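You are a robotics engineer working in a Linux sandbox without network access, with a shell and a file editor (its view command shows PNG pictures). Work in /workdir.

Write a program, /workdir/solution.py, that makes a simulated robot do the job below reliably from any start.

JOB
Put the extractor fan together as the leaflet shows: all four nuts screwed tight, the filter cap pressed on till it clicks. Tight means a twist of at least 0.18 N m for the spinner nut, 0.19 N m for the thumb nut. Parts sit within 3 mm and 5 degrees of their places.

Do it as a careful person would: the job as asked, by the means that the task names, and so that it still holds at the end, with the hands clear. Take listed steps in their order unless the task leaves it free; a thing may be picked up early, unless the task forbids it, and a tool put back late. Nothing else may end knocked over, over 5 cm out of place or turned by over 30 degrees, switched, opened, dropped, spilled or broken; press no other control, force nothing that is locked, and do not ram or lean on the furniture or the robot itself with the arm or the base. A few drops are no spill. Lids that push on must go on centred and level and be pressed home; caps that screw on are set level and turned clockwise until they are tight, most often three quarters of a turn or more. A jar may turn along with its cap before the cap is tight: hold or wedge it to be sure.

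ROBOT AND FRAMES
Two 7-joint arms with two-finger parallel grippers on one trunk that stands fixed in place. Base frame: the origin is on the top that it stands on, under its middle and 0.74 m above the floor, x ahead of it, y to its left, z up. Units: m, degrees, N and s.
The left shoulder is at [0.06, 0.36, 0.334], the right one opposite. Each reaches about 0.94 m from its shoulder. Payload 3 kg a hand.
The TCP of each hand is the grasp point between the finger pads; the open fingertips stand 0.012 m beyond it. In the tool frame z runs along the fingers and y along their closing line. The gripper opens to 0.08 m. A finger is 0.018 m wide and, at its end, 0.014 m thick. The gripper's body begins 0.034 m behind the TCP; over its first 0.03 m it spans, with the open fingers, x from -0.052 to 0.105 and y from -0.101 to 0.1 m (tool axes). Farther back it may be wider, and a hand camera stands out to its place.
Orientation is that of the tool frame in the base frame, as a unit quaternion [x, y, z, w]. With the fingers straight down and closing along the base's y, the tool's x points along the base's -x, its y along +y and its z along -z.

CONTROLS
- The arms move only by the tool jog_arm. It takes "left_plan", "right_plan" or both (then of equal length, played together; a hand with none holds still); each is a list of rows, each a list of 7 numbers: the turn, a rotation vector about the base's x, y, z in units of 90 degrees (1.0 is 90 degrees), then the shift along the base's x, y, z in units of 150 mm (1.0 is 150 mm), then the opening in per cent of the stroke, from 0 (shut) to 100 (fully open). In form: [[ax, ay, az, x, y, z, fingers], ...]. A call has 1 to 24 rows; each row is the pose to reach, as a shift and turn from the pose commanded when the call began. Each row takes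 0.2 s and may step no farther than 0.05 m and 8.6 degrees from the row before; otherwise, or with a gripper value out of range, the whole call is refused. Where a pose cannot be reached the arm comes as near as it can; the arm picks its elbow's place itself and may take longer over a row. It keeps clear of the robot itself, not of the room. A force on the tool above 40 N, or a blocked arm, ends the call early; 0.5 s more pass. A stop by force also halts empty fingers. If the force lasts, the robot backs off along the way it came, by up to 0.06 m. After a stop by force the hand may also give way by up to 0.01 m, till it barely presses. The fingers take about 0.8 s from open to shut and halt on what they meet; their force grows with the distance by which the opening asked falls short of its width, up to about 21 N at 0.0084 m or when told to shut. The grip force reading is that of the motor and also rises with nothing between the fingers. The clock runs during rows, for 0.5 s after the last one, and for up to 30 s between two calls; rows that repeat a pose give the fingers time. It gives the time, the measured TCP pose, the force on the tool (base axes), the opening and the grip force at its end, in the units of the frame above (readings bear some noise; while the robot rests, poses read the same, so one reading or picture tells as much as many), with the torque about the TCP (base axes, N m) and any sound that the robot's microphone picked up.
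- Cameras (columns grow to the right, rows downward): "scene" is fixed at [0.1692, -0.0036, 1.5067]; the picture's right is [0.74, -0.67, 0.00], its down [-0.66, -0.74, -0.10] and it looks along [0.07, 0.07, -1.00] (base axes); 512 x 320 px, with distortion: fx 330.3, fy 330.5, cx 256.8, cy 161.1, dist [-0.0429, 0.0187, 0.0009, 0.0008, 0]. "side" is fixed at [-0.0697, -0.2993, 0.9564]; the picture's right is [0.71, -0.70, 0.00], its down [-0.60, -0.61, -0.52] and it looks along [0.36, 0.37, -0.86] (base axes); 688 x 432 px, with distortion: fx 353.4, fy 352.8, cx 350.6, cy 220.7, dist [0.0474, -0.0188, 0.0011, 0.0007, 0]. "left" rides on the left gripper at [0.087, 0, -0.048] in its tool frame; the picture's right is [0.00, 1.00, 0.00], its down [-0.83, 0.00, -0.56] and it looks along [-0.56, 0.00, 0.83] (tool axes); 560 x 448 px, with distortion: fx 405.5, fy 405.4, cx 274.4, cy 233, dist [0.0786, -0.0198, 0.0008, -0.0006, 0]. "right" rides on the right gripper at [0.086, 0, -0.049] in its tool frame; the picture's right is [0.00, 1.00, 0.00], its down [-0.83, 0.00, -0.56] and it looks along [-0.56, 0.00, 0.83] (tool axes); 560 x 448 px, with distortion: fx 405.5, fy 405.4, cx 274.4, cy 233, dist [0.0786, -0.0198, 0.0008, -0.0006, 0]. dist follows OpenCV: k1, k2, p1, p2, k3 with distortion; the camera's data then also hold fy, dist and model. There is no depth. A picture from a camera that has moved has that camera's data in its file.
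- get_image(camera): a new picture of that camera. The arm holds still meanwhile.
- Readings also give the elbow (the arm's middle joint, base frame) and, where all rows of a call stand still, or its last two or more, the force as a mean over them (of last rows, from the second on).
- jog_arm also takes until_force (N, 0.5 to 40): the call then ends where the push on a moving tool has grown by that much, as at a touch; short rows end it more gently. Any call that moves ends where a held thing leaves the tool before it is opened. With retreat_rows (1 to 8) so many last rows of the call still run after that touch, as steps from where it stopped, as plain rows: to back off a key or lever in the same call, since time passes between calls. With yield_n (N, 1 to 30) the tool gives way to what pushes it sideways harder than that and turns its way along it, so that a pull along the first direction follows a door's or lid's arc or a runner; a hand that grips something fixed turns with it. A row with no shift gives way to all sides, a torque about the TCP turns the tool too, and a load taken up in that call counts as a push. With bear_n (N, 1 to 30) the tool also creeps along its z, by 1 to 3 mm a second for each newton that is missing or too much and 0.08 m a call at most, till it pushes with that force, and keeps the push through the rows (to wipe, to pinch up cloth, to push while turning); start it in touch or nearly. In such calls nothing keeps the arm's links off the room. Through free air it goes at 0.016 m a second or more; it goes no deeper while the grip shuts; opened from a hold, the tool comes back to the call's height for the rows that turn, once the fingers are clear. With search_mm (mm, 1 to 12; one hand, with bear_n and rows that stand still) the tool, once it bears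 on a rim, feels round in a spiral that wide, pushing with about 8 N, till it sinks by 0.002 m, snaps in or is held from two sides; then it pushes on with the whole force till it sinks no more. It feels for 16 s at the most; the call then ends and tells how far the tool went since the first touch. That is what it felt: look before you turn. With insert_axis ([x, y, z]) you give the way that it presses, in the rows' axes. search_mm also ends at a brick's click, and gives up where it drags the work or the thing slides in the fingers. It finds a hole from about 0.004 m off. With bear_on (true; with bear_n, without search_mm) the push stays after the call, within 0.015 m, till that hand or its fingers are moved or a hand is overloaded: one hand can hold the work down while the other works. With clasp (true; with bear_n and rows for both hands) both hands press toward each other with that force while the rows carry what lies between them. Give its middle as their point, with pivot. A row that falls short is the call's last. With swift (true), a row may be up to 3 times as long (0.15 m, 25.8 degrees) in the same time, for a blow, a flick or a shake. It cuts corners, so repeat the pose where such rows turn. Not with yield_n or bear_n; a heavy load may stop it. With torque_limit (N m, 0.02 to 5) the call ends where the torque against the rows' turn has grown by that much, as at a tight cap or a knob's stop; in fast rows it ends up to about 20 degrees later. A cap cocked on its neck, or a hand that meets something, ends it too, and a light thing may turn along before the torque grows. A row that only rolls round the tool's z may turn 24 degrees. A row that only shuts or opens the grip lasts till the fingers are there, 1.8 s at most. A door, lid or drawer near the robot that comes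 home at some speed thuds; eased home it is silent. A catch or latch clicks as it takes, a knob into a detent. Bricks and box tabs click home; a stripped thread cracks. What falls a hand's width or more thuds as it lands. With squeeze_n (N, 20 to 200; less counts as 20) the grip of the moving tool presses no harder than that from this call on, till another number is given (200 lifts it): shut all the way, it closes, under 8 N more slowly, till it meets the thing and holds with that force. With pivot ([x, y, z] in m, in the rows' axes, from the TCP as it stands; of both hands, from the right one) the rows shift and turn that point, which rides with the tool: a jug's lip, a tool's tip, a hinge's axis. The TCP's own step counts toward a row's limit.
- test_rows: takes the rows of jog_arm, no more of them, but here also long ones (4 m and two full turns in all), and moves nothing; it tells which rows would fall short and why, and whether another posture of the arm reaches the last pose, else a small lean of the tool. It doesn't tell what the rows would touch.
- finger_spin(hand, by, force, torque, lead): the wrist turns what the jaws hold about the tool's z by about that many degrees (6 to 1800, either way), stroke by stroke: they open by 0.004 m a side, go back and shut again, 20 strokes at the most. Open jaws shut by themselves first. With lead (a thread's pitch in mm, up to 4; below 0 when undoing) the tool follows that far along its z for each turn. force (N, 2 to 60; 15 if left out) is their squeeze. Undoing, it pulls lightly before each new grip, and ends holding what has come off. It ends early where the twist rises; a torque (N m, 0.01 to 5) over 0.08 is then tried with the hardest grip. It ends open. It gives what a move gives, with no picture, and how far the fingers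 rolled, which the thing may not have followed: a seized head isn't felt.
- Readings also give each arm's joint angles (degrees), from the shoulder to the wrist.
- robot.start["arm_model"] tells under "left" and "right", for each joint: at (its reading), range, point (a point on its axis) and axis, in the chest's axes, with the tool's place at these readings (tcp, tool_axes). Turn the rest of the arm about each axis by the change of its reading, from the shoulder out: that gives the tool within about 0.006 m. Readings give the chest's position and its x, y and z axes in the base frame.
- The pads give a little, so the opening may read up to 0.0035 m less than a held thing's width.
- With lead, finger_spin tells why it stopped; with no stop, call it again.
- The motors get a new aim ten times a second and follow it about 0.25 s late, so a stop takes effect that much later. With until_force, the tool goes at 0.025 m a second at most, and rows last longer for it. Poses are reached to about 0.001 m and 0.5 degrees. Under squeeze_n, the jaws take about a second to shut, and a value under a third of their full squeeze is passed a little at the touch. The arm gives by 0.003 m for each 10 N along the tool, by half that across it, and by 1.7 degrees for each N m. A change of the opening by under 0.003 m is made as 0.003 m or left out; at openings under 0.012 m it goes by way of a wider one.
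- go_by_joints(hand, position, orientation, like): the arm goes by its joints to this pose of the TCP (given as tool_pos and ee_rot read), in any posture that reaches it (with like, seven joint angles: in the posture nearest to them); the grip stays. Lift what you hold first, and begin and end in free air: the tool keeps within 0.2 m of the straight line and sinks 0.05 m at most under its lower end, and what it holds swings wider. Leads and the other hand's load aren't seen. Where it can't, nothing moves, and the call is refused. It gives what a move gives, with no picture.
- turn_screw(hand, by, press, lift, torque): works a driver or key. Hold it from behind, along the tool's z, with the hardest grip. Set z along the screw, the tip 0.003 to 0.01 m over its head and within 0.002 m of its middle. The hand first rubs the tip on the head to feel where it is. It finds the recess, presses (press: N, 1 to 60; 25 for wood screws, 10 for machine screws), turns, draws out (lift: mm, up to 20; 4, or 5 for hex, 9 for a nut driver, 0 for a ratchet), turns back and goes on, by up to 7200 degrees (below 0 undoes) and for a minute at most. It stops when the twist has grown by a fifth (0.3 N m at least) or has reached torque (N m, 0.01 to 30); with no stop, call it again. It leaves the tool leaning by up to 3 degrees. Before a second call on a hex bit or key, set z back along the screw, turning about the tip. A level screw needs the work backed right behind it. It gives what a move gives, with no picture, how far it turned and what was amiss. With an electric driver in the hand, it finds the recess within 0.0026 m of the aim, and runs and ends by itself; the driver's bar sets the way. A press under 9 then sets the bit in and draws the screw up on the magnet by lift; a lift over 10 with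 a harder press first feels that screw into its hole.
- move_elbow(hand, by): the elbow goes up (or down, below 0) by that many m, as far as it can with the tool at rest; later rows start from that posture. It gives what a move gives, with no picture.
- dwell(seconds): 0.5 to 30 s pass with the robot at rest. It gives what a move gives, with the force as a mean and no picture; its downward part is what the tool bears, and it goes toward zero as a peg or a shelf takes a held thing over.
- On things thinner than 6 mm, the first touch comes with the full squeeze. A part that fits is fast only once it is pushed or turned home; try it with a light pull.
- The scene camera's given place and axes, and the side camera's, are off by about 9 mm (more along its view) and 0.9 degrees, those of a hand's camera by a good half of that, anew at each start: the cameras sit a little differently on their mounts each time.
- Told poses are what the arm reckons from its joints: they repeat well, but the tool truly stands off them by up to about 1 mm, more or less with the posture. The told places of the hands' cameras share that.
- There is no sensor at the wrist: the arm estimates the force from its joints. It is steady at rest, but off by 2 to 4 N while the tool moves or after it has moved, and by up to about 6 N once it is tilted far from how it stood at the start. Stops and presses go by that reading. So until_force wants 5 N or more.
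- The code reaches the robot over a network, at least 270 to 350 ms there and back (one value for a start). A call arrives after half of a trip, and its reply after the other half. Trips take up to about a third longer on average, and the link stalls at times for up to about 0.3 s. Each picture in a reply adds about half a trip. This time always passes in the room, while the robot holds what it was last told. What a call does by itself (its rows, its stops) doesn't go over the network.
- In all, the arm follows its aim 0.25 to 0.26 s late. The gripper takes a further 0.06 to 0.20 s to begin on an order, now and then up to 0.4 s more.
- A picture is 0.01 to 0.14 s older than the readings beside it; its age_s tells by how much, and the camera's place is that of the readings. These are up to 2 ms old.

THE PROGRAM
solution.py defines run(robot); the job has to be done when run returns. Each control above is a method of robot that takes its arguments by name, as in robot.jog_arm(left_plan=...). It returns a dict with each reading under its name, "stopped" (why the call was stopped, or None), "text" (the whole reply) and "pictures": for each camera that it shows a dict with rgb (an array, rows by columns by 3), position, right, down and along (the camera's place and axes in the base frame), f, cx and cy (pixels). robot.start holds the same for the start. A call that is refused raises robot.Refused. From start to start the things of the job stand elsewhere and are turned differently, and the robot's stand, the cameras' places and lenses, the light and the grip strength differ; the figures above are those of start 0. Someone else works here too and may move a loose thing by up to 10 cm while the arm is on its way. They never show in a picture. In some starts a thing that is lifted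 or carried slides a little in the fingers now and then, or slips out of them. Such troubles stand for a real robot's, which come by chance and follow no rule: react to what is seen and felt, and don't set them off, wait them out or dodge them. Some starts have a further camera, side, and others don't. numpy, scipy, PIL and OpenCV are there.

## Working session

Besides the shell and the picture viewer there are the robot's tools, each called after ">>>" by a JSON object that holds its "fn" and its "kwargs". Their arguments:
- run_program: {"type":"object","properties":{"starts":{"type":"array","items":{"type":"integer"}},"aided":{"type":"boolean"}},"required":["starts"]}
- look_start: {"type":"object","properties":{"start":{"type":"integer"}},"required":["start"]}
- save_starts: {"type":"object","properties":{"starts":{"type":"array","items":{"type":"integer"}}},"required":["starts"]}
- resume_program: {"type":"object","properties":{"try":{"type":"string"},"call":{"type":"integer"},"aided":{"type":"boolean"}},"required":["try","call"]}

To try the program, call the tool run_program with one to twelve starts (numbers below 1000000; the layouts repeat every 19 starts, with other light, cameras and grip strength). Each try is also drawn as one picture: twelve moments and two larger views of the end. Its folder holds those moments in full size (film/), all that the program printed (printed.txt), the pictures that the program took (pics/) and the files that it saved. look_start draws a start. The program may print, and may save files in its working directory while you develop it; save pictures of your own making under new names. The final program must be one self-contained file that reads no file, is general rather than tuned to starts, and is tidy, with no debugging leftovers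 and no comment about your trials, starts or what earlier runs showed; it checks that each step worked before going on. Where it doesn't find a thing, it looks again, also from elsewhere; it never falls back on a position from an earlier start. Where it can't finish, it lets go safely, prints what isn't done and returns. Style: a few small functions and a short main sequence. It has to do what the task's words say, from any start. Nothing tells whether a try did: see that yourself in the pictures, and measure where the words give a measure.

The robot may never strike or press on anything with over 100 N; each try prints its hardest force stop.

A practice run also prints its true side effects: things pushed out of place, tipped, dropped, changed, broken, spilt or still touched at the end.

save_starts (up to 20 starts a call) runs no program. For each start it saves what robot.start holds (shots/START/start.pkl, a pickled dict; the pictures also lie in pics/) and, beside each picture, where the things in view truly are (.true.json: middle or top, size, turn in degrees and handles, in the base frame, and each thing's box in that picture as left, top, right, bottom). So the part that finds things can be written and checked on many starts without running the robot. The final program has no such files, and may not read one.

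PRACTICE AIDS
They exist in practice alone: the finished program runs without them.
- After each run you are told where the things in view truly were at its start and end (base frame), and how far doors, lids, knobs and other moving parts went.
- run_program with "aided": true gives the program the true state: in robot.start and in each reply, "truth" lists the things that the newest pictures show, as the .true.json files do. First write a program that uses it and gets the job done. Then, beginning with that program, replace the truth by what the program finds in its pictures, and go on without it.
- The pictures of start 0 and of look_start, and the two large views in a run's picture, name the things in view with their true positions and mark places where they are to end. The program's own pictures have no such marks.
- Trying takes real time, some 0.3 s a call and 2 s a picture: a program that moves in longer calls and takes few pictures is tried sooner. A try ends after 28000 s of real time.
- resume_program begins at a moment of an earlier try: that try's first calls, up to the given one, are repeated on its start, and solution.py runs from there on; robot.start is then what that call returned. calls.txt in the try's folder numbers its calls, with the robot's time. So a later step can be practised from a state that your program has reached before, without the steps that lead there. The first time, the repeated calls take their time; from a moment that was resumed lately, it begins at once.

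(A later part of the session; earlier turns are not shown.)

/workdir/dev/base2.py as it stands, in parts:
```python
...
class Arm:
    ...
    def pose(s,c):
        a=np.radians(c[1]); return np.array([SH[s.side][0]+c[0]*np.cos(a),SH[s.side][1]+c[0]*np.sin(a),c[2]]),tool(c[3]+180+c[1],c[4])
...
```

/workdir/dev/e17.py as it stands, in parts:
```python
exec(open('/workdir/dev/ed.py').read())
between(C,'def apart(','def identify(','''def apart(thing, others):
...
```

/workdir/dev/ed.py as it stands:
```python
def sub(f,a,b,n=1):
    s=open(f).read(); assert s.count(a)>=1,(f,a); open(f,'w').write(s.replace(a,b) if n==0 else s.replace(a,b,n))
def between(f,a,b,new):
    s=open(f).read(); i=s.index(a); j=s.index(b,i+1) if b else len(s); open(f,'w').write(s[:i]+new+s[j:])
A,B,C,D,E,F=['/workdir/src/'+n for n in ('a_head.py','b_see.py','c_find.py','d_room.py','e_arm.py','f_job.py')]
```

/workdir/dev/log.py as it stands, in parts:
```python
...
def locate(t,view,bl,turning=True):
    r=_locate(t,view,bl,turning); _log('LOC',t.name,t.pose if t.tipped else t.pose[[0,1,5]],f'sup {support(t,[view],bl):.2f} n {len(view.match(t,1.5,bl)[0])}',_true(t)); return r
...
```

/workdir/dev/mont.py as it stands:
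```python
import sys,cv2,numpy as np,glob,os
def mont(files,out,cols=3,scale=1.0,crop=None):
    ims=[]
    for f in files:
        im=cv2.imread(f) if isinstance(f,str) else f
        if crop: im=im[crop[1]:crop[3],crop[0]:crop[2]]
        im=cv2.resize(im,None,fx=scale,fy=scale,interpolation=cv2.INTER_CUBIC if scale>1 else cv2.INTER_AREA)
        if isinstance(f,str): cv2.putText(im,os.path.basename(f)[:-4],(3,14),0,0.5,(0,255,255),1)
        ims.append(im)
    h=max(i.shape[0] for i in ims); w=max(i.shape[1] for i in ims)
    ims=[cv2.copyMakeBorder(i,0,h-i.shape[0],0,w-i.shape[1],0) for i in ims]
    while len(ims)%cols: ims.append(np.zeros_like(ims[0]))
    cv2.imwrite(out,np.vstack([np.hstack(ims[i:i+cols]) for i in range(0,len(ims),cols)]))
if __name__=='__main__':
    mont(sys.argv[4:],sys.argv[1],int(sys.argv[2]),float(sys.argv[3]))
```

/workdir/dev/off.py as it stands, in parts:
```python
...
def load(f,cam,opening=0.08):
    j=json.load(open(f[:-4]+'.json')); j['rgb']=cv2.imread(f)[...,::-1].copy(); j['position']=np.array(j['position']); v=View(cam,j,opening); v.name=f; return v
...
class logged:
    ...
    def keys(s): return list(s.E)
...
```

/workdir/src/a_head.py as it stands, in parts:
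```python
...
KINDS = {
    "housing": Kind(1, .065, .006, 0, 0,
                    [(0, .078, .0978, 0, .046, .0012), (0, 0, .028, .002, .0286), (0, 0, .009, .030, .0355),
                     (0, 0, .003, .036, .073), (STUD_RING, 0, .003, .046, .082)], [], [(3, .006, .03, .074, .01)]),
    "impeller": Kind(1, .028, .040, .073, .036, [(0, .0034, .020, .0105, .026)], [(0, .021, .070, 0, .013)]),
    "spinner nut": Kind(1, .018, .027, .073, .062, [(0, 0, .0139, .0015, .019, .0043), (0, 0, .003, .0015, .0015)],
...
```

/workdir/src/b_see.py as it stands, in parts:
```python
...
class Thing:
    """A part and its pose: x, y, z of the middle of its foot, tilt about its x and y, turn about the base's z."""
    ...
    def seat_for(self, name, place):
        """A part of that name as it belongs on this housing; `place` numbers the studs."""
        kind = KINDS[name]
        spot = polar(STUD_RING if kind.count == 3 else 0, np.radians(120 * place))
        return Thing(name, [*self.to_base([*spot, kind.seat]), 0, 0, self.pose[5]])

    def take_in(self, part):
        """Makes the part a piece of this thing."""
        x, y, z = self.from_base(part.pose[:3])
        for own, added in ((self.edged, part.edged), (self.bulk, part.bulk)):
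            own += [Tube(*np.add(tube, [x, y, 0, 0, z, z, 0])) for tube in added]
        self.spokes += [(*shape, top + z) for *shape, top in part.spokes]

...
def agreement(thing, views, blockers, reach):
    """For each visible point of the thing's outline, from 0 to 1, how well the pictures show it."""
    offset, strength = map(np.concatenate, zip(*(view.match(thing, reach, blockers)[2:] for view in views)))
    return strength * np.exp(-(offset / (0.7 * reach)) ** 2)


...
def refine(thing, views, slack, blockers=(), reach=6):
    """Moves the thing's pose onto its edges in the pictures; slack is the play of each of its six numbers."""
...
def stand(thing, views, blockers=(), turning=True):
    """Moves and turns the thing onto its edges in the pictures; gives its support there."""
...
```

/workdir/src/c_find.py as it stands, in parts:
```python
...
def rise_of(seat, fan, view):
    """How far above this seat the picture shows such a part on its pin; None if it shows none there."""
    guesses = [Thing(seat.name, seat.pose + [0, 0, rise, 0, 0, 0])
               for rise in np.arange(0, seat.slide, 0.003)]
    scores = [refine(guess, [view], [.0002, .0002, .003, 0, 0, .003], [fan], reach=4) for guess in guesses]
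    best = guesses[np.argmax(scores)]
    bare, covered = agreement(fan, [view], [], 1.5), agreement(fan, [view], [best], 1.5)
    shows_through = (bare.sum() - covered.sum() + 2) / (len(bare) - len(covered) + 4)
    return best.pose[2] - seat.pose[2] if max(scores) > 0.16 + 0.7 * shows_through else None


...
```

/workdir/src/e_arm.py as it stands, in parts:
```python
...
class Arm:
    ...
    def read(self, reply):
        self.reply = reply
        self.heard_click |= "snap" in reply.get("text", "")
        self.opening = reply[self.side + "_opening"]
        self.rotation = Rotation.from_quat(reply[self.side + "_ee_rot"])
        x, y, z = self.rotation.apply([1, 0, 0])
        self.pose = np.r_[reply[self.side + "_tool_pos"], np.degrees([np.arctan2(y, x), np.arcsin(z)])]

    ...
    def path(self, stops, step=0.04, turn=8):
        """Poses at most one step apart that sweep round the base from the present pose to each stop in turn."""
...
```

```bash
cd /workdir; cat src/a_head.py src/b_see.py src/d_room.py
```

```text
"""Puts the extractor fan together as its leaflet shows, with two arms and their hand cameras."""
from collections import Counter, namedtuple
from contextlib import suppress
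from copy import deepcopy
from itertools import chain, permutations, product

import cv2
import numpy as np
from scipy import ndimage
from scipy.optimize import least_squares
from scipy.spatial.transform import Rotation

# A part is a set of upright tubes: (distance from its axis, inner radius, outer radius, bottom, top, bevel).
# A tube off the axis stands there three times, 120 degrees apart. `edged` tubes have edges to measure
# by and `bulk` tubes only take up room. `spokes` are (number, half width, from, to, top). The fingers
# take a part at height `grip`, `width` apart. It goes over a pin that ends at height `pin` and belongs
# at height `seat`. The parts are listed in the leaflet's order.
Kind = namedtuple("Kind", "count grip width pin seat edged bulk spokes", defaults=([], []))
Tube = namedtuple("Tube", "x y inner outer bottom top bevel", defaults=[0])
STUD_RING, THREAD = 0.088, 0.006
LEAD, SEATED_TORQUE, AMPLE_TORQUE, WEAK_GRIP = 1.0, 0.22, 0.5, 27
PITCH_RANGE = (-20, 50)
ALL_ROUND, CROSSWISE = np.arange(0, 360, 10), np.arange(0, 360, 90)
KINDS = {
    "housing": Kind(1, .065, .006, 0, 0,
                    [(0, .078, .0978, 0, .046, .0012), (0, 0, .028, .002, .0286), (0, 0, .009, .030, .0355),
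                     (0, 0, .003, .036, .073), (STUD_RING, 0, .003, .046, .082)], [], [(3, .006, .03, .074, .01)]),
    "impeller": Kind(1, .028, .040, .073, .036, [(0, .0034, .020, .0105, .026)], [(0, .021, .070, 0, .013)]),
    "spinner nut": Kind(1, .018, .027, .073, .062, [(0, 0, .0139, .0015, .019, .0043), (0, 0, .003, .0015, .0015)],
                        [(0, 0, .0105, .015, .0182), (0, 0, .004, .018, .020)]),
    "sleeve": Kind(3, .019, .017, .083, .046, [(0, .0033, .0089, .0018, .020)]),
    "grille": Kind(1, .024, .040, .083, .066,
                   [(0, .0742, .0802, 0, .0046), (0, 0, .0202, .004, .030, .0014), (STUD_RING, .0036, .0106, 0, .0041),
                    (0, .0602, .0637, 0, .0044), (0, .0462, .0496, 0, .0044), (0, .0321, .0356, 0, .0044)],
                   [], [(6, .0021, .023, .072, .004)]),
    "thumb nut": Kind(3, .016, .025, .083, .071, [(0, .003, .0127, .006, .016, .0005), (0, .003, .0076, 0, .006)]),
    "filter": Kind(1, .021, .049, .096, .0705, [(0, .0661, .069, 0, .0078), (0, .0207, .025, .0072, .017)],
                   [(0, .025, .066, 0, .007)]),
    "cap": Kind(1, .015, .049, .096, .089, [(0, 0, .025, .0007, .0128)], [(0, 0, .012, .013, .017)]),
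}
# The tilts, in degrees, at which a part may come to rest after a fall; the big ones only lean on something.
TILTS = {"housing": [], "spinner nut": [90, 106, 179], "sleeve": [90], "thumb nut": [47, 90, 179],
         **dict.fromkeys(["impeller", "grille", "filter", "cap"], [11, 23])}

CELL = 0.002
TABLE = np.moveaxis(np.mgrid[0:0.73:CELL, -0.70:0.96:CELL], 0, -1).astype(np.float32)


class Mishap(Exception):
    """A step did not go as it should."""


def need(result, trouble):
    if not result:
        raise Mishap(trouble)
    return result


# ---------------------------------------------------------------- parts and pictures

def polar(radius, angle):
    return np.stack([radius * np.cos(angle), radius * np.sin(angle)], -1)


def lift(xy, z):
    xy = np.asarray(xy)
    return np.concatenate([xy[..., :2], np.broadcast_to(z, xy.shape[:-1])[..., None]], -1)


def spread(tubes):
    return [Tube(*polar(ring, angle), *rest) for ring, *rest in tubes
            for angle in np.radians([0, 120, 240] if ring else [0])]


class Thing:
    """A part and its pose: x, y, z of the middle of its foot, tilt about its x and y, turn about the base's z."""

    def __init__(self, name, pose):
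        self.name, self.kind = name, KINDS[name]
        self.pose = np.r_[pose, np.zeros(6 - len(pose))]
        self.edged, self.bulk, self.spokes = spread(self.kind.edged), spread(self.kind.bulk), list(self.kind.spokes)
        self.radius = max(np.hypot(tube.x, tube.y) + tube.outer for tube in self.tubes)
        self.small, self.keyed = self.radius < 0.02, bool(self.spokes)
        self.at_studs = self.keyed or self.kind.count == 3
        self.slide = self.kind.pin - self.kind.seat

    @property
    def tubes(self):
        return self.edged + self.bulk

    @property
    def xy(self):
        return self.pose[:2]

    @property
    def rotation(self):
        return Rotation.from_rotvec([0, 0, self.pose[5]]) * Rotation.from_rotvec([*self.pose[3:5], 0])

    @property
    def axis(self):
        return self.rotation.apply([0, 0, 1])

    @property
    def tilt(self):
        return np.degrees(np.hypot(*self.pose[3:5]))

    @property
    def lean(self):
        """The heading toward which it is tilted."""
        return np.degrees(np.arctan2(self.axis[1], self.axis[0]))

    @property
    def tipped(self):
        return self.tilt > 0.8

    @property
    def lying(self):
        return self.tipped and self.small

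    @property
    def upside_down(self):
        return self.tilt > 150

    @property
    def middle(self):
        return self.to_base([0, 0, (self.edged[0].bottom + self.edged[0].top) / 2])

    def grip_pose(self, heading, pitch):
        """The pose in which a hand with this heading and pitch takes it."""
        point = self.to_base([0, 0, self.kind.grip])
        if self.tilt > 60:
            point = lift(self.middle[:2] + polar(0.004, np.radians(heading)), max(self.middle[2] + 0.005, 0.014))
        return np.r_[point + [0, 0, 0.003 * (pitch != 0)], heading, pitch]

    def righting(self, heading, pitch):
        """The pitch at which a hand that takes it with this heading and pitch is to put it down:
        one that brings it to stand, or from its head onto its side, if there is such a one, or else the same."""
        along = 1 if self.upside_down else np.cos(np.radians(heading - self.lean))
        level = np.clip(pitch + self.tilt * along, *PITCH_RANGE)
        return 5 * round(level / 5 if abs(level - pitch) > min(self.tilt, 90) - 28 else pitch / 5)

    def turn_to(self, turn):
        """Turns it about its own axis."""
        self.pose[3:] = *Rotation.from_rotvec([0, 0, self.pose[5] - turn]).apply([*self.pose[3:5], 0])[:2], turn

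    def to_base(self, points):
        return self.rotation.apply(points) + self.pose[:3]

    def from_base(self, points):
        return self.rotation.inv().apply(points - self.pose[:3])

    def seat_for(self, name, place):
        """A part of that name as it belongs on this housing; `place` numbers the studs."""
        kind = KINDS[name]
        spot = polar(STUD_RING if kind.count == 3 else 0, np.radians(120 * place))
        return Thing(name, [*self.to_base([*spot, kind.seat]), 0, 0, self.pose[5]])

    def take_in(self, part):
        """Makes the part a piece of this thing."""
        x, y, z = self.from_base(part.pose[:3])
        for own, added in ((self.edged, part.edged), (self.bulk, part.bulk)):
            own += [Tube(*np.add(tube, [x, y, 0, 0, z, z, 0])) for tube in added]
        self.spokes += [(*shape, top + z) for *shape, top in part.spokes]

    def edges(self, eye):
        """Points and tangents, in the part's frame, of its rims, its spokes and its outline seen from eye."""
        eye = self.from_base(eye)
        points, tangents = [], []
        for x, y, inner, outer, bottom, top, bevel in self.edged:
            step = np.linalg.norm(eye - [x, y, top]) / 120
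            rims = {(outer - bevel, top), (outer, top - bevel), (outer, bottom), (inner, top), (inner, bottom)}
            for radius, z in rims:
                angle = np.linspace(0, 2 * np.pi, min(int(2 * np.pi * radius / step), 150), endpoint=False)
                points.append(lift([x, y] + polar(radius, angle), z))
                tangents.append(lift(polar(1, angle + np.pi / 2), 0))
            distance = np.hypot(eye[0] - x, eye[1] - y)
            if distance > outer:
                z = np.arange(bottom + step, top - bevel - step / 2, step / 2)
                for side in (-1, 1):
                    angle = np.arctan2(eye[1] - y, eye[0] - x) + side * np.arccos(outer / distance)
                    points.append(lift([x, y] + polar(outer, angle + 0 * z), z))
                    tangents.append(np.tile([0, 0, 1], (len(z), 1)))
        for number, half, start, end, top in self.spokes:
            for angle, side in product(np.linspace(0, 2 * np.pi, number, endpoint=False), (-half, half)):
                points.append(lift(polar(np.linspace(start, end, 16), angle) + polar(side, angle + np.pi / 2), top))
                tangents.append(lift(polar(np.ones(16), angle), 0))
        return np.vstack(points), np.vstack(tangents)

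    def hides(self, points, eye):
        """Which of these points (base frame) lie behind this part."""
        points = self.from_base(points)
        rays, hidden = self.from_base(eye) - points, np.zeros(len(points), bool)
        square = (rays[:, :2] ** 2).sum(1)
        for x, y, inner, outer, bottom, top, bevel in self.tubes:
            off = points[:, :2] - [x, y]
            nearest = -(off * rays[:, :2]).sum(1) / square
            radii = np.array([[outer - 0.0002], [inner and inner + 0.0002]])
            half = np.sqrt(np.maximum((radii ** 2 - (off ** 2).sum(1)) / square + nearest ** 2, 0))
            ends = np.sort(np.maximum(([[bottom], [top - bevel]] - points[:, 2]) / rays[:, 2], 0), axis=0)
            within = np.clip(nearest + half, *ends) - np.clip(nearest - half, *ends)
            hidden |= within[0] - within[1] > 0.0005
        return hidden


def axes_of(shot):
    return Rotation.from_matrix(np.transpose([shot["right"], shot["down"], shot["along"]]))


class Camera:
    """A hand camera: where the tool is in its frame, the error of its mount and its tint of the wooden top."""

    def __init__(self, shot, tcp, tool):
        self.tcp = axes_of(shot).inv().apply(tcp - shot["position"])
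        self.tool = axes_of(shot).inv() * tool
        self.error = np.zeros(6)
        self.wood = 0.0


class View:
    """One picture of a hand camera."""

    def __init__(self, camera, shot, opening):
        self.camera, self.shot = camera, shot
        self.told = axes_of(shot)
        self.tcp = shot["position"] + self.told.apply(camera.tcp)
        self.tool = self.told * camera.tool
        rgb = np.asarray(shot["rgb"], np.float32)
        self.image = cv2.GaussianBlur(np.sqrt(rgb), (0, 0), 0.7)
        logs = np.log(cv2.GaussianBlur(rgb, (0, 0), 1.0) + 8)
        self.tint, self.light = logs[..., 2] - logs[..., 0], logs.mean(-1)
        self.clear = np.zeros(rgb.shape[:2], np.uint8)
        self.clear[3:-3, 3:-3] = 1
        for side in (-1, 1):
            finger = [(x, side * (opening / 2 + y), z) for x in (-.012, .012)
                      for y, z in ((-.001, .014), (.017, .014), (-.001, -.02), (.035, -.02))]
            outline = cv2.convexHull(self.project(self.tcp + self.tool.apply(finger)).astype(np.int32))
            cv2.fillConvexPoly(self.clear, outline, 0)

    @property
    def eye(self):
        return self.shot["position"] + self.told.apply(self.camera.error[:3])

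    def project(self, points):
        axes = (self.told * Rotation.from_rotvec(self.camera.error[3:])).as_matrix()
        local = (points - self.eye) @ axes
        x, y = np.moveaxis(np.clip(local[..., :2] / np.maximum(local[..., 2:], 1e-3), -1.3, 1.3), -1, 0)
        (k1, k2, p1, p2, _), r2, shot = self.shot["dist"], x * x + y * y, self.shot
        gain = 1 + k1 * r2 + k2 * r2 * r2
        return np.stack([(x * gain + 2 * p1 * x * y + p2 * (r2 + 2 * x * x)) * shot["f"] + shot["cx"],
                         (y * gain + 2 * p2 * x * y + p1 * (r2 + 2 * y * y)) * shot["fy"] + shot["cy"]], -1)

    @staticmethod
    def sample(image, pixels):
        return cv2.remap(image, pixels.astype(np.float32), None, cv2.INTER_LINEAR, borderMode=cv2.BORDER_REPLICATE)

    def from_above(self, z):
        """Tint against the wood, brightness and visibility of the level at height z, cell by cell."""
        pixels = self.project(lift(TABLE, z))
        return (self.sample(self.tint, pixels) - self.camera.wood, self.sample(self.light, pixels),
                self.sample(self.clear, pixels).astype(np.float32))

    def match(self, thing, reach, blockers=()):
        """For the thing's visible edge points: the points, their normals in the picture, and the
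        offset and strength of the edge that the picture shows within reach pixels."""
        local, tangents = thing.edges(self.eye)
        points = thing.to_base(local)
        pixels = self.project(points)
        along = self.project(thing.to_base(local + tangents * 1e-3)) - pixels
        keep = (self.sample(self.clear, pixels[None])[0] > 0) & (np.linalg.norm(along, axis=1) > 0.15)
        for other in (thing, *blockers):
            keep &= ~other.hides(points, self.eye)
        if not keep.any():
            return local[:0], pixels[:0], np.zeros(0), np.zeros(0)
        along = along[keep] / np.linalg.norm(along[keep], axis=1, keepdims=True)
        normals, steps = along[:, ::-1] * [1, -1], np.arange(-reach - 1, reach + 1.1, 0.5)
        line = pixels[keep, None] + steps[:, None] * normals[:, None]
        profile = sum(self.sample(self.image, line + k * along[:, None]) for k in (-1.5, 0, 1.5)) / 3
        slope = np.linalg.norm(profile[:, 2:] - profile[:, :-2], axis=2)
        left, mid, right, steps = slope[:, :-2], slope[:, 1:-1], slope[:, 2:], steps[2:-2]
        score = np.sqrt(mid) * (mid >= left) * (mid > right) * np.exp(-(steps / reach) ** 2)
        best = np.arange(len(mid)), score.argmax(1)
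        offset = steps[best[1]] + (left - right)[best] / 4 / np.minimum((left + right - 2 * mid)[best], -1e-6)
        strength = np.clip((mid[best] - 0.2) / 0.6, 0, 1) * (score[best] > 0)
        return local[keep], normals, np.clip(offset, -reach, reach), strength

    def seek(self, thing, blockers):
        """Shifts the thing a little, to where the picture has most contrast across its edges and least
        along them; gives that contrast."""
        local, normals = self.match(thing, 1, blockers)[:2]
        if len(local) < 20:
            return 0
        some, high = slice(None, None, len(local) // 100 + 1), 3 * (thing.tipped and not thing.lying)
        shifts = CELL * np.mgrid[-15:16, -15:16, -high:high + 1].reshape(3, -1).T
        pixels = self.project(thing.to_base(local[some]) + shifts[:, None])
        across, along = (np.abs(self.sample(self.image, pixels + way) - self.sample(self.image, pixels - way))
                         for way in (2.5 * normals[some], normals[some, ::-1] * [2.5, -2.5]))
        contrast = np.clip((across - along).max(2), -1, 1).mean(1)
        thing.pose[:3] += shifts[contrast.argmax()]
        return contrast.max()


def agreement(thing, views, blockers, reach):
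    """For each visible point of the thing's outline, from 0 to 1, how well the pictures show it."""
    offset, strength = map(np.concatenate, zip(*(view.match(thing, reach, blockers)[2:] for view in views)))
    return strength * np.exp(-(offset / (0.7 * reach)) ** 2)


def support(thing, views, blockers=()):
    """How much of the thing's outline the pictures show where its pose puts it, from 0 to 1."""
    scores = agreement(thing, views, blockers, 1.5)
    return scores.sum() / (len(scores) + 5)


def refine(thing, views, slack, blockers=(), reach=6):
    """Moves the thing's pose onto its edges in the pictures; slack is the play of each of its six numbers."""
    prior, slack = thing.pose.copy(), np.maximum(slack, 1e-7)
    for reach in (reach, reach, (reach + 1) // 2 + 0.5, 2, 1.5):
        pose, rows = thing.pose.copy(), []
        for view in views:
            local, normals, offset, strength = view.match(thing, reach, blockers)
            shifted = []
            for nudge in np.eye(7, 6, -1) * 1e-4:
                thing.pose = pose + nudge
                shifted.append((view.project(thing.to_base(local)) * normals).sum(1))
            thing.pose = pose
            rows.append(np.column_stack([*((s - shifted[0]) / 1e-4 for s in shifted[1:]), offset, strength]))
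        rows, change = np.vstack(rows), np.zeros(6)
        slopes, offset, strength = rows[:, :6], rows[:, 6], rows[:, 7]
        for scale in (reach, reach / 2, reach / 3, reach / 4):
            weighted = slopes.T * strength / (1 + ((offset - slopes @ change) / scale) ** 2)
            change = np.linalg.solve(weighted @ slopes + np.diag(slack ** -2.0),
                                     weighted @ offset + (prior - pose) / slack ** 2)
        thing.pose = pose + change
    return support(thing, views, blockers)


def stand(thing, views, blockers=(), turning=True):
    """Moves and turns the thing onto its edges in the pictures; gives its support there."""
    if thing.lying:
        return refine(thing, views, [.003, .003, 0, 0, 0, .2], blockers)
    slack = [.003, .003, .003, .1, .1] if thing.tipped else [.003, .003, 0, 0, 0]
    fit = refine(thing, views, [*slack, 0], blockers)
    if thing.keyed and turning:
        changes, fits = np.arange(-60, 60, 2), []
        turns = thing.pose[5] + np.radians(changes)
        for turn in turns:
            thing.turn_to(turn)
            fits.append((agreement(thing, views, blockers, 3) - 0.3).sum())
        thing.turn_to(turns[np.argmax(fits + 5 * (changes == 0))])
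        fit = refine(thing, views, [*slack, .03], blockers)
    return fit


# ---------------------------------------------------------------- the room

def disc(radius):
    size = round(radius / CELL)
    return (np.hypot(*np.mgrid[-size:size + 1, -size:size + 1]) <= size + 0.3).astype(np.uint8)


def distance_to(xy):
    return np.linalg.norm(TABLE - xy, axis=2)


def cells_of(points):
    cells = np.rint((points[..., :2] - TABLE[0, 0]) / CELL).astype(int)
    return tuple(np.moveaxis(np.clip(cells, 0, np.subtract(TABLE.shape[:2], 1)), -1, 0))


def headroom(points, heights):
    return points[..., 2] - heights[cells_of(points)]


class Room:
    """How high all but the fan's parts may stand. What no picture shows as plain wood is taken: by a
    leaflet that slopes up at the far side, by a wall if it runs all along the top, or else by clutter.
    Beyond the map's far edge is another wall, whose window sill overhangs the top."""

    def __init__(self, views, parts):
        known = np.any([distance_to(part.xy) < 1.15 * part.radius + 0.012 for part in parts], axis=0)
        free = known.copy()
        for view in views:
            tint, light, clear = view.from_above(0)
            edges = np.uint8((cv2.morphologyEx(light, cv2.MORPH_GRADIENT, disc(0.003)) > 0.23) & ~known)
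            blobs = cv2.morphologyEx(cv2.morphologyEx(edges, cv2.MORPH_CLOSE, disc(0.014)), cv2.MORPH_OPEN, disc(0.008))
            free |= (np.abs(tint) < 0.3) & (blobs == 0) & (clear > 0.99)
        taken = cv2.morphologyEx(np.uint8(~free), cv2.MORPH_OPEN, disc(0.004))
        taken = cv2.morphologyEx(taken, cv2.MORPH_CLOSE, disc(0.02))
        far, y = TABLE[..., 0] > 0.48, TABLE[0, :, 1]
        self.fixed = taken * np.where(far, np.minimum(1.4 * CELL * np.cumsum(taken * far, axis=0), 0.28), 0.11)
        self.wall = y[(taken.mean(0) > 0.9) & (y > 0.4)].min(initial=y[-1])
        self.fixed[(TABLE[..., 0] > 0.70) & (y < self.wall - 0.3)] = self.fixed[-1] = 0.28

    def heights(self, things, margin, target=None):
        """A table map of the room's and the things' heights, grown sideways by margin.
        Of the target, which the fingers are to go round, only what stands off its axis counts."""
        heights = np.zeros(TABLE.shape[:2], np.float32)
        tops = [(thing.to_base([tube.x, tube.y, tube.top]) + [0, 0, tube.outer * np.hypot(*thing.axis[:2])], tube)
                for thing in things for tube in thing.tubes if thing is not target or tube.x or tube.y]
        for middle, tube in sorted(tops, key=lambda top: top[0][2]):
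            cv2.circle(heights, cells_of(middle)[::-1], round(tube.outer / CELL), middle[2], -1)
        return cv2.dilate(np.maximum(heights, self.fixed, dtype=np.float32), disc(margin))

    def space(self, things):
        """A table map of the distance to the nearest thing of any kind."""
        return ndimage.distance_transform_edt(self.heights(things, 0) == 0) * CELL
```

```bash
cd /workdir; cat > dev/t45.py <<'E'
import cv2,numpy as np
d='runs/044_start128/pics/'
ims=[cv2.imread(d+n+'.png') for n in ['591_left','593_left','605_left','607_left','624_left','625_left']]
cv2.imwrite('dev/o.png',np.vstack([np.hstack(ims[:3]),np.hstack(ims[3:])]))
E
python3 dev/t45.py; ls runs/*/views.pkl | wc -l; ls runs | tail -40 | tr '\n' ' '; nproc
```

```text
128
035_start100 035_start101 035_start102 035_start103 035_start104 035_start105 035_start106 035_start94 035_start95 035_start97 035_start98 035_start99 036_start104 037_start107 037_start108 037_start109 037_start110 037_start111 037_start112 037_start114 037_start116 037_start117 037_start118 037_start119 038_start108 039_start108 040_start79 041_start75 042_start75 043_start75 044_start120 044_start121 044_start122 044_start123 044_start124 044_start125 044_start126 044_start127 044_start128 044_start129 2
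```

View /workdir/dev/o.png

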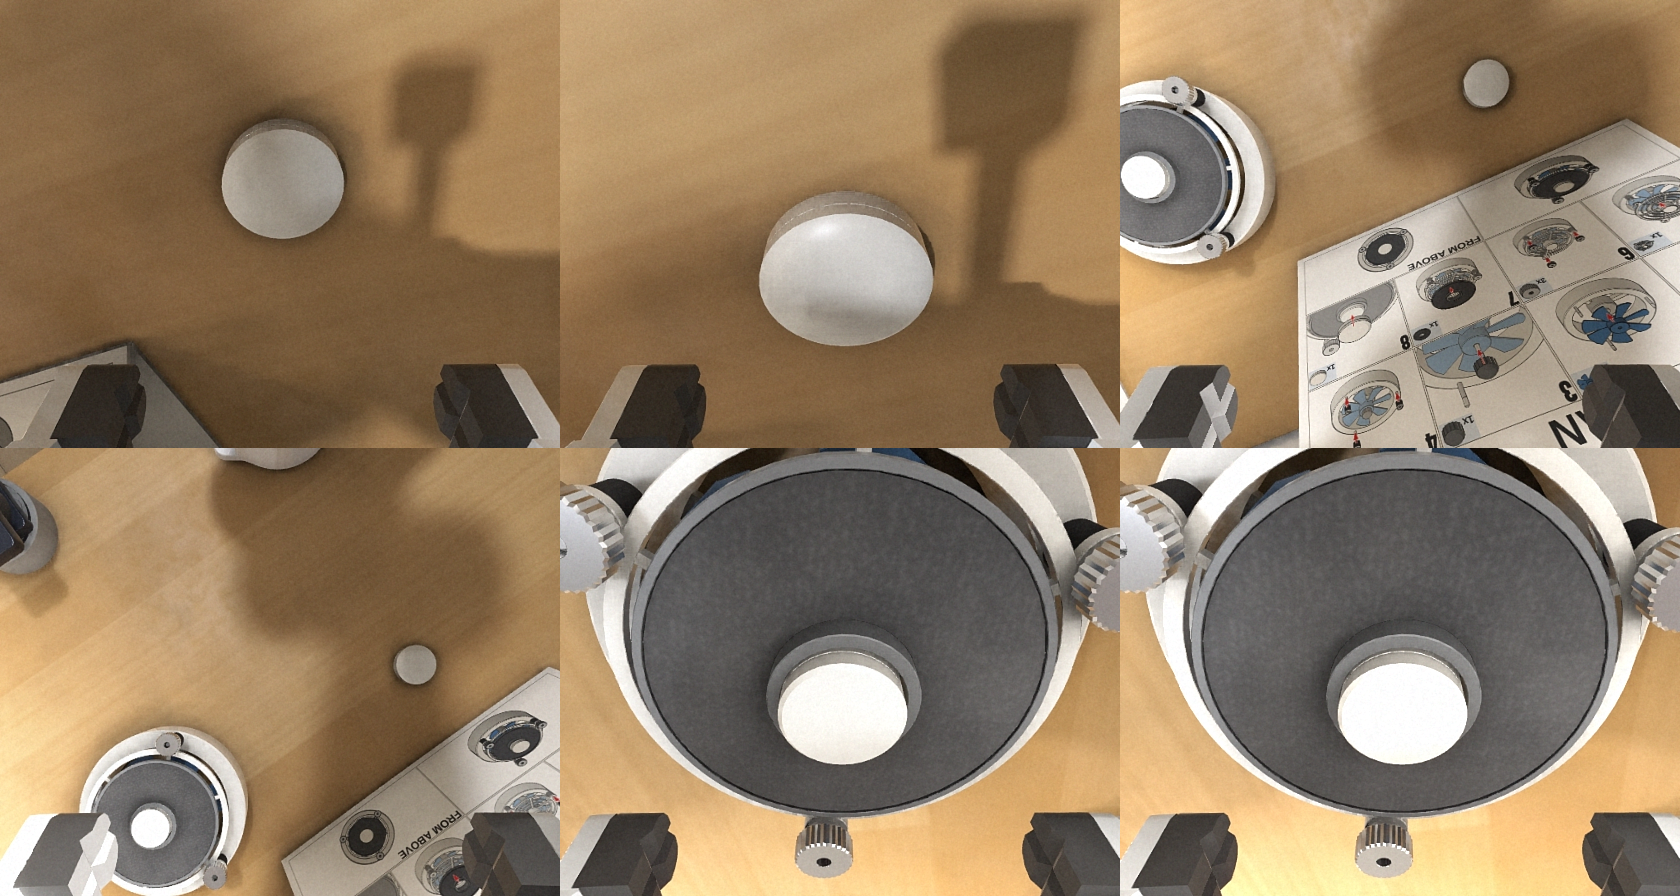

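```bash
cd /workdir; cat dev/log.py | head -60; cat > dev/t46.py <<'E'
exec(open('/workdir/dev/off.py').read())
import time
def numbers(seat, fan, view):
    guesses = [Thing(seat.name, seat.pose + [0, 0, rise, 0, 0, 0]) for rise in np.arange(0, seat.slide, 0.003)]
    scores = [refine(guess, [view], [.0002, .0002, .003, 0, 0, .003], [fan], reach=4) for guess in guesses]
    best = guesses[np.argmax(scores)]
    bare, covered = agreement(fan, [view], [], 1.5), agreement(fan, [view], [best], 1.5)
    st = (bare.sum() - covered.sum() + 2) / (len(bare) - len(covered) + 4)
    return best.pose[2] - seat.pose[2], max(scores), st
runs=sorted(glob.glob('runs/*/views.pkl'))[-60:]
for r in runs[int(sys.argv[1])::2]:
    d=os.path.dirname(r)
    try: V=logged(d)
    except Exception as e: print(d,e); continue
    K=V.keys()
    out=[]
    for k in K[-9:]:
        e=V.E[k][0]
        if e['held'] or e['fan'] is None or len(e['wanted']) not in (1,2): continue
        v=V[k]
        if np.linalg.norm(v.tcp[:2]-e['fan'][:2])>0.012: continue
        fan=Thing('housing',e['fan'])
        W=[name for name, kind in KINDS.items() for _ in range(kind.count) if name != "housing"]
        while len(W)>1: fan.take_in(fan.seat_for(W[0],W.count(W[0]))); W.pop(0)
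        seat=fan.seat_for('cap',1); whole=deepcopy(fan); whole.take_in(seat); locate(whole,v,[],False); fan.pose=whole.pose
        rise,sc,st=numbers(fan.seat_for('cap',1),fan,v)
        out.append(f"{'bare' if len(e['wanted'])==2 else 'CAP '} rise {rise*1000:5.1f} score {sc:.2f} through {st:.2f} margin {sc-.16-.7*st:5.2f}")
    for o in out: print(d[5:],o,flush=True)
E
(timeout 200 python3 dev/t46.py 0 > /tmp/a.txt 2>&1 &  timeout 200 python3 dev/t46.py 1 > /tmp/b.txt 2>&1; wait); cat /tmp/a.txt /tmp/b.txt | grep bare | sort -k10 -n | tail -30; echo; cat /tmp/a.txt /tmp/b.txt | grep CAP | sort -k10 -n | head -20; cat /tmp/a.txt /tmp/b.txt | wc -l; tail -3 /tmp/a.txt
```

```text
# ======== development logging
import json as _json, time as _time, traceback as _tb, pickle as _pk
np.set_printoptions(precision=4, suppress=True, linewidth=200)
_N={'fan housing':'housing','impeller':'impeller','rubber sleeve':'sleeve','fan grille':'grille','grease filter':'filter','spinner nut':'spinner nut','thumb nut':'thumb nut','filter cap':'cap'}
_S={'t':0,'truth':[],'n':0,'job':None}
_LOG=open('log.txt','w')
def _log(*a): print(f"{_S['n']:4d} {_S['t']:6.1f}",*a,file=_LOG,flush=True)
def _true(thing):
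    c=[t for t in _S['truth'] if _N.get(t['name'])==thing.name]
    if not c: return ' (no truth)'
    t=min(c,key=lambda t:np.linalg.norm(np.array(t['centre'])-thing.pose[:3])); p=np.array(t['centre'],float); a=np.radians(t['yaw']+90)
    if thing.name=='grille': p[:2]-=polar(0.0095,a)
    return f" err {((thing.xy-p[:2])*1000).round(1)} dz {(p[2]-t['size'][2]/2-thing.pose[2])*1000:.1f} tilt {t['tilt']}"+(f" yaw {(np.degrees(thing.pose[5]-a)+60)%120-60:.1f}" if thing.keyed else '')
class _Spy:
    def __init__(s,r): s.r=r; s.start=r.start; s.Refused=r.Refused
    def __getattr__(s,k):
        def f(**kw):
            _S['n']+=1
            rep=getattr(s.r,k)(**kw); _S['t']=rep.get('t',_S['t'])
            if k=='get_image': _S['truth']=rep.get('truth',[])
            elif k=='test_rows':
                if 'every row is in reach' not in rep['text']: _log('   test:',rep['text'][:200].replace('\n',' '))
            else:
                side=kw.get('hand') or ('left' if 'left_plan' in kw else 'right')
                ex=[l.split('; the commanded')[0][:120] for l in rep['text'].split('\n') if not l.startswith(('left','right','chest','t:','stops so','hardest','head pan'))]
                o={a:b for a,b in kw.items() if 'plan' not in a and a not in ('hand','position','orientation','like')}
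                _log('  ' if ex or o else '  .',side[0],k[:4],o or '',np.array(rep[side+'_tool_pos']),'w',rep[side+'_opening'],'F',rep[side+'_ft_force'],'q',np.round(rep[side+'_joint angles']).astype(int),ex or '')
            return rep
        return f
def _wrap(cls,name,after):
    old=getattr(cls,name)
    def new(self,*a,**k):
        r=old(self,*a,**k); after(self,r,*a,**k); return r
    setattr(cls,name,new)
_views=[]
def _look(s,v):
    v.n=_S['n']; _S['v']=v; j=_S['job']
    _views.append(dict(n=v.n,side=s.side,opening=s.opening,pose=s.pose,error=s.camera.error,wood=s.camera.wood,tcp=s.camera.tcp,tool=s.camera.tool.as_quat(),truth=_S['truth'],held=s.held and (s.held.name,s.carried(s.pose).pose),fan=j.fan and j.fan.pose.copy(),wanted=list(j.wanted),bench=j.bench and j.bench.xy,loose=[(t.name,t.pose.copy()) for t in j.loose]))
    _pk.dump(_views,open('views.pkl','wb'))
    if s.held: _log('HELD',s.held.name,_true(s.carried(s.pose)))
_wrap(Arm,'look',_look)
_wrap(Arm,'close_on',lambda s,r,t:t.name=='spinner nut' and _log('FF',s.reply[s.side+'_finger_force']))
_wrap(Job,'__init__',lambda s,r,robot:_S.update(job=s))
_locate=locate
def locate(t,view,bl,turning=True):
    r=_locate(t,view,bl,turning); _log('LOC',t.name,t.pose if t.tipped else t.pose[[0,1,5]],f'sup {support(t,[view],bl):.2f} n {len(view.match(t,1.5,bl)[0])}',_true(t)); return r
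_wrap(Job,'plan',lambda s,r,t,*a,**k:_log('PLAN',t.name,r and (r[0].side,r[0].bearings(r[1]).round(3))))
_wrap(Job,'survey',lambda s,r:_log('SURVEY',[(t.name,t.xy.round(3).tolist()) for t in s.things()],'wall',s.room.wall,[a.camera.error for a in s.arms]))
_wrap(Job,'set_up',lambda s,r,again:_log('SETUP',s.bench.xy))
_wrap(Job,'fit',lambda s,r,again:_log('DONE',len(s.wanted),'left'))
_wrap(Job,'inspect',lambda s,r,arm:_log('INSPECT',s.wanted[0],r and round(r*1000,1),round(support(Thing(s.wanted[0],s.next_seat().pose+[0,0,r or 0,0,0,0]),[_S['v']],[s.fan]),2),_true(s.next_seat())))
_wrap(Mishap,'__init__',lambda s,r,*a:_log('MISHAP',*a))
_run=run
def run(robot):
    t0=_time.time()
    try: _run(_Spy(robot))
    except Exception:
        _log(_tb.format_exc()); print(_tb.format_exc()[-100:])
037_start109 bare rise  -2.4 score 0.35 through 0.72 margin -0.31
035_start98 bare rise  -0.3 score 0.29 through 0.56 margin -0.26
035_start100 bare rise  -1.7 score 0.36 through 0.65 margin -0.25
035_start94 bare rise  -1.9 score 0.34 through 0.61 margin -0.25
035_start99 bare rise  -2.7 score 0.39 through 0.66 margin -0.23
035_start105 bare rise  -2.1 score 0.33 through 0.56 margin -0.22
030_start87 bare rise  -2.1 score 0.35 through 0.57 margin -0.21
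035_start97 bare rise  -1.2 score 0.32 through 0.50 margin -0.19
037_start107 bare rise  -2.3 score 0.37 through 0.57 margin -0.19
037_start114 bare rise  -2.3 score 0.32 through 0.49 margin -0.18
037_start112 bare rise  -2.3 score 0.36 through 0.53 margin -0.17
030_start83 bare rise  -1.7 score 0.34 through 0.47 margin -0.15
035_start106 bare rise  -2.5 score 0.30 through 0.38 margin -0.12
037_start118 bare rise  -3.0 score 0.40 through 0.52 margin -0.12
030_start88 bare rise  -2.3 score 0.32 through 0.38 margin -0.11
030_start84 bare rise  -1.9 score 0.34 through 0.40 margin -0.10
035_start101 bare rise  -2.4 score 0.34 through 0.36 margin -0.07
035_start95 bare rise  -0.8 score 0.33 through 0.33 margin -0.06
030_start92 bare rise  -1.5 score 0.31 through 0.27 margin -0.04
037_start119 bare rise  -2.6 score 0.34 through 0.31 margin -0.04
030_start86 bare rise  -2.2 score 0.40 through 0.37 margin -0.02
030_start91 bare rise  -1.7 score 0.34 through 0.24 margin  0.01
035_start102 bare rise  -0.7 score 0.34 through 0.23 margin  0.02
035_start104 bare rise  -1.7 score 0.37 through 0.27 margin  0.02
037_start116 bare rise  -1.5 score 0.35 through 0.24 margin  0.02
030_start85 bare rise  -1.4 score 0.38 through 0.27 margin  0.03
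030_start89 bare rise  -1.6 score 0.38 through 0.27 margin  0.03
030_start93 bare rise  -1.3 score 0.38 through 0.27 margin  0.03
030_start90 bare rise  -1.9 score 0.36 through 0.22 margin  0.05
037_start110 bare rise  -0.7 score 0.37 through 0.23 margin  0.05

030_start90 CAP  rise   1.4 score 0.85 through 0.03 margin  0.66
030_start87 CAP  rise   1.9 score 0.86 through 0.04 margin  0.67
030_start83 CAP  rise   0.2 score 0.87 through 0.05 margin  0.68
030_start90 CAP  rise   1.3 score 0.86 through 0.04 margin  0.68
030_start91 CAP  rise   1.3 score 0.87 through 0.04 margin  0.68
030_start87 CAP  rise   1.5 score 0.87 through 0.04 margin  0.69
035_start100 CAP  rise   1.4 score 0.88 through 0.04 margin  0.69
035_start103 CAP  rise   0.6 score 0.88 through 0.05 margin  0.69
035_start103 CAP  rise   1.8 score 0.88 through 0.03 margin  0.69
037_start119 CAP  rise   2.3 score 0.87 through 0.03 margin  0.69
030_start84 CAP  rise   1.5 score 0.88 through 0.03 margin  0.70
030_start91 CAP  rise   1.1 score 0.88 through 0.03 margin  0.70
030_start93 CAP  rise   2.5 score 0.91 through 0.07 margin  0.70
030_start93 CAP  rise   2.9 score 0.89 through 0.04 margin  0.70
035_start100 CAP  rise   1.5 score 0.88 through 0.03 margin  0.70
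035_start105 CAP  rise   1.1 score 0.88 through 0.03 margin  0.70
035_start105 CAP  rise   1.3 score 0.88 through 0.03 margin  0.70
037_start116 CAP  rise   2.3 score 0.88 through 0.03 margin  0.70
030_start82 CAP  rise   1.0 score 0.89 through 0.03 margin  0.71
030_start84 CAP  rise   1.5 score 0.89 through 0.03 margin  0.71
99
037_start118 bare rise  -3.0 score 0.40 through 0.52 margin -0.12
037_start118 CAP  rise   1.6 score 0.93 through 0.03 margin  0.75
037_start118 CAP  rise   1.4 score 0.94 through 0.03 margin  0.76
```

```bash
cd /workdir; cat > dev/t47.py <<'E'
exec(open('/workdir/dev/off.py').read())
def numbers(seat, fan, view):
    guesses = [Thing(seat.name, seat.pose + [0, 0, rise, 0, 0, 0]) for rise in np.arange(0, seat.slide, 0.003)]
    scores = [refine(guess, [view], [.0002, .0002, .003, 0, 0, .003], [fan], reach=4) for guess in guesses]
    best = guesses[np.argmax(scores)]
    bare, covered = agreement(fan, [view], [], 1.5), agreement(fan, [view], [best], 1.5)
    st = (bare.sum() - covered.sum() + 2) / (len(bare) - len(covered) + 4)
    return best.pose[2] - seat.pose[2], max(scores), st
ALL=[name for name, kind in KINDS.items() for _ in range(kind.count) if name != "housing"]
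def build(pose,left):
    fan=Thing('housing',pose); W=list(ALL)
    while len(W)>left: fan.take_in(fan.seat_for(W[0],W.count(W[0]))); W.pop(0)
    return fan,W
def test(v,pose,left):
    fan,W=build(pose,left)
    seat=fan.seat_for(W[0],W.count(W[0])); whole=deepcopy(fan); whole.take_in(seat); locate(whole,v,[],seat.at_studs); fan.pose=whole.pose
    return W[0],numbers(fan.seat_for(W[0],W.count(W[0])),fan,v)
runs=[r for r in sorted(glob.glob('runs/*/views.pkl')) if r[5:8] in ('030','035','037')]
for r in runs[int(sys.argv[1])::2]:
    d=os.path.dirname(r)
    try: V=logged(d)
    except Exception as e: continue
    for k in V.keys():
        e=V.E[k][0]
        if e['held'] or e['fan'] is None or e['bench'] is None: continue
        left=len(e['wanted']); fan,W=build(e['fan'],left)
        seat=fan.seat_for(W[0],W.count(W[0]))
        if np.linalg.norm(e['pose'][:2]-seat.xy)>0.012 or e['pose'][2]<seat.pose[2]+0.04 or e['pose'][2]>0.22 or np.linalg.norm(fan.xy-e['bench'])>0.02: continue
        if left==11 and not any(n=='impeller' and np.linalg.norm(p[:2]-fan.xy)<.02 for n,p in e['loose']) and len(e['loose'])==11:
            tests=[('absent',11)]
        else:
            tests=[('present',left)]+([('absent',left-1)] if left>1 and W[1] in('spinner nut','filter','cap','grille') else [])
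        try: v=V[k]
        except Exception: continue
        for tag,l in tests:
            n,(rise,sc,st)=test(v,e['fan'],l)
            print(d[5:],k,tag,n.replace(' ','_'),f"{rise*1000:5.1f} {sc:.2f} {st:.2f} {sc-.16-.7*st:5.2f}",flush=True)
E
(timeout 240 python3 dev/t47.py 0 > /tmp/a.txt 2>&1 &  timeout 240 python3 dev/t47.py 1 > /tmp/b.txt 2>&1; wait); cat /tmp/a.txt /tmp/b.txt > /tmp/c.txt; python3 - <<'E'
import collections,numpy as np
D=collections.defaultdict(list)
for l in open('/tmp/c.txt'):
    p=l.split()
    if len(p)!=8: print(l.rstrip()); continue
    D[p[3],p[2]].append((float(p[7]),float(p[5]),float(p[6]),p[0],p[1]))
for k in sorted(D):
    v=sorted(D[k]); print(k,len(v),'low',v[:3],'\n      high',v[-3:])
E
```

```text
('cap', 'absent') 12 low [(-0.32, 0.32, 0.69, '030_start82', '374'), (-0.25, 0.36, 0.65, '035_start100', '453'), (-0.21, 0.35, 0.57, '030_start87', '501')] 
      high [(0.03, 0.38, 0.27, '030_start85', '400'), (0.03, 0.38, 0.27, '030_start89', '451'), (0.05, 0.36, 0.22, '030_start90', '440')]
('cap', 'present') 24 low [(0.66, 0.85, 0.03, '030_start90', '470'), (0.67, 0.86, 0.04, '030_start87', '529'), (0.68, 0.86, 0.04, '030_start90', '462')] 
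      high [(0.73, 0.94, 0.07, '030_start86', '491'), (0.74, 0.92, 0.03, '030_start88', '430'), (0.74, 0.93, 0.05, '030_start86', '499')]
('filter', 'absent') 41 low [(-0.41, 0.21, 0.66, '030_start82', '347'), (-0.4, 0.19, 0.61, '030_start88', '375'), (-0.4, 0.2, 0.63, '030_start88', '384')] 
      high [(-0.14, 0.24, 0.32, '030_start85', '356'), (-0.11, 0.21, 0.23, '030_start85', '374'), (-0.08, 0.22, 0.21, '030_start85', '365')]
('filter', 'present') 12 low [(0.46, 0.66, 0.05, '030_start85', '400'), (0.49, 0.68, 0.05, '030_start90', '440'), (0.5, 0.69, 0.05, '030_start91', '489')] 
      high [(0.6, 0.79, 0.05, '030_start83', '386'), (0.62, 0.82, 0.05, '030_start82', '374'), (0.65, 0.85, 0.05, '030_start86', '472')]
('grille', 'absent') 15 low [(-0.55, 0.1, 0.7, '030_start86', '221'), (-0.5, 0.08, 0.61, '030_start87', '296'), (-0.5, 0.11, 0.65, '030_start83', '189')] 
      high [(-0.35, 0.09, 0.4, '030_start91', '252'), (-0.32, 0.12, 0.4, '030_start85', '228'), (-0.29, 0.1, 0.32, '030_start90', '223')]
('grille', 'present') 15 low [(-0.47, 0.08, 0.56, '030_start87', '334'), (-0.47, 0.08, 0.56, '030_start87', '335'), (0.44, 0.66, 0.08, '030_start87', '358')] 
      high [(0.53, 0.76, 0.1, '030_start83', '223'), (0.53, 0.76, 0.1, '035_start100', '291'), (0.54, 0.76, 0.09, '030_start86', '242')]
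('impeller', 'present') 13 low [(0.18, 0.42, 0.12, '035_start100', '134'), (0.22, 0.47, 0.13, '030_start90', '116'), (0.23, 0.44, 0.07, '030_start89', '106')] 
      high [(0.47, 0.72, 0.12, '030_start83', '89'), (0.48, 0.73, 0.13, '030_start93', '145'), (0.51, 0.74, 0.11, '030_start86', '106')]
('sleeve', 'present') 45 low [(-0.42, 0.08, 0.49, '035_start100', '231'), (-0.33, 0.07, 0.34, '035_start100', '230'), (-0.28, 0.19, 0.45, '030_start87', '258')] 
      high [(0.62, 0.82, 0.06, '030_start85', '206'), (0.63, 0.83, 0.05, '030_start93', '237'), (0.64, 0.85, 0.08, '030_start83', '171')]
('spinner_nut', 'absent') 13 low [(-0.57, 0.04, 0.64, '030_start91', '136'), (-0.54, 0.05, 0.61, '030_start82', '121'), (-0.51, 0.06, 0.58, '030_start88', '131')] 
      high [(-0.37, 0.08, 0.41, '035_start100', '134'), (-0.34, 0.08, 0.38, '030_start85', '121'), (-0.19, 0.08, 0.15, '030_start89', '106')]
('spinner_nut', 'present') 47 low [(0.01, 0.21, 0.06, '030_start93', '183'), (0.14, 0.32, 0.02, '030_start89', '144'), (0.18, 0.36, 0.02, '030_start90', '136')] 
      high [(0.36, 0.56, 0.05, '030_start87', '182'), (0.4, 0.58, 0.03, '030_start87', '199'), (0.4, 0.61, 0.06, '030_start93', '216')]
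('thumb_nut', 'present') 140 low [(-0.52, 0.05, 0.59, '030_start91', '406'), (-0.52, 0.05, 0.59, '030_start91', '407'), (-0.43, 0.06, 0.48, '030_start92', '374')] 
      high [(0.43, 0.68, 0.13, '030_start83', '267'), (0.44, 0.69, 0.13, '030_start82', '356'), (0.45, 0.67, 0.08, '030_start88', '339')]
```

```bash
cd /workdir; python3 - <<'E'
exec(open('/workdir/dev/ed.py').read())
sub(C,'''    """How far above this seat the picture shows such a part on its pin; None if it shows none there."""
''','''    """How far above this seat the picture shows such a part on its pin; None if it shows none there.
    More has to show of the filter and the cap, whose rims nearly match those of the hub under them."""
    least = 0.4 if seat.name in ("filter", "cap") else 0.16
''')
sub(C,"max(scores) > 0.16 + 0.7 * shows_through","max(scores) > least + 0.7 * shows_through")
E
diff -r src src_v44; cat > dev/t48.py <<'E'
exec(open('/workdir/dev/t47.py').read().split('runs=[')[0])
for s in range(120,130):
    d=f'runs/044_start{s}'
    F=[f for f in sorted(glob.glob(d+'/pics/*.png'),key=lambda f:int(os.path.basename(f).split('_')[0])) if '/000_' not in f]
    F=[f for f in F if int(os.path.basename(f).split('_')[0]) in (587,625,657,689,721,753,784,816)] if s==128 else F[-7:]
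    for f in F:
        v=load(f,Cam(),0.067)
        if v.tcp[2]<0.145 or v.tcp[2]>0.19: continue
        best=None
        for a in np.radians(range(0,120,20)):
            fan,W=build([*v.tcp[:2],0,0,0,a],1); sc=stand(fan,[v])
            if best is None or sc>best[0]: best=sc,fan.pose.copy()
        if best[0]<0.25: continue
        fan,W=build(best[1],1); seat=fan.seat_for('cap',1); whole=deepcopy(fan); whole.take_in(seat); locate(whole,v,[],False); fan.pose=whole.pose
        print(f[5:],round(v.tcp[2],3),round(best[0],2),np.round(numbers(fan.seat_for('cap',1),fan,v),3),'->',rise_of(fan.seat_for('cap',1),fan,v),flush=True)
E
timeout 170 python3 dev/t48.py
```

```text
diff -r src/c_find.py src_v44/c_find.py
129,131c129
<     """How far above this seat the picture shows such a part on its pin; None if it shows none there.
<     More has to show of the filter and the cap, whose rims nearly match those of the hub under them."""
<     least = 0.4 if seat.name in ("filter", "cap") else 0.16
---
>     """How far above this seat the picture shows such a part on its pin; None if it shows none there."""
138c136
<     return best.pose[2] - seat.pose[2] if max(scores) > least + 0.7 * shows_through else None
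---
>     return best.pose[2] - seat.pose[2] if max(scores) > 0.16 + 0.7 * shows_through else None
044_start121/pics/462_left.png 0.162 0.37 [-0.     0.347  0.321] -> None
044_start121/pics/476_left.png 0.147 0.33 [-0.     0.322  0.285] -> None
044_start121/pics/482_left.png 0.176 0.33 [0.003 0.822 0.031] -> 0.002854555160607286
```

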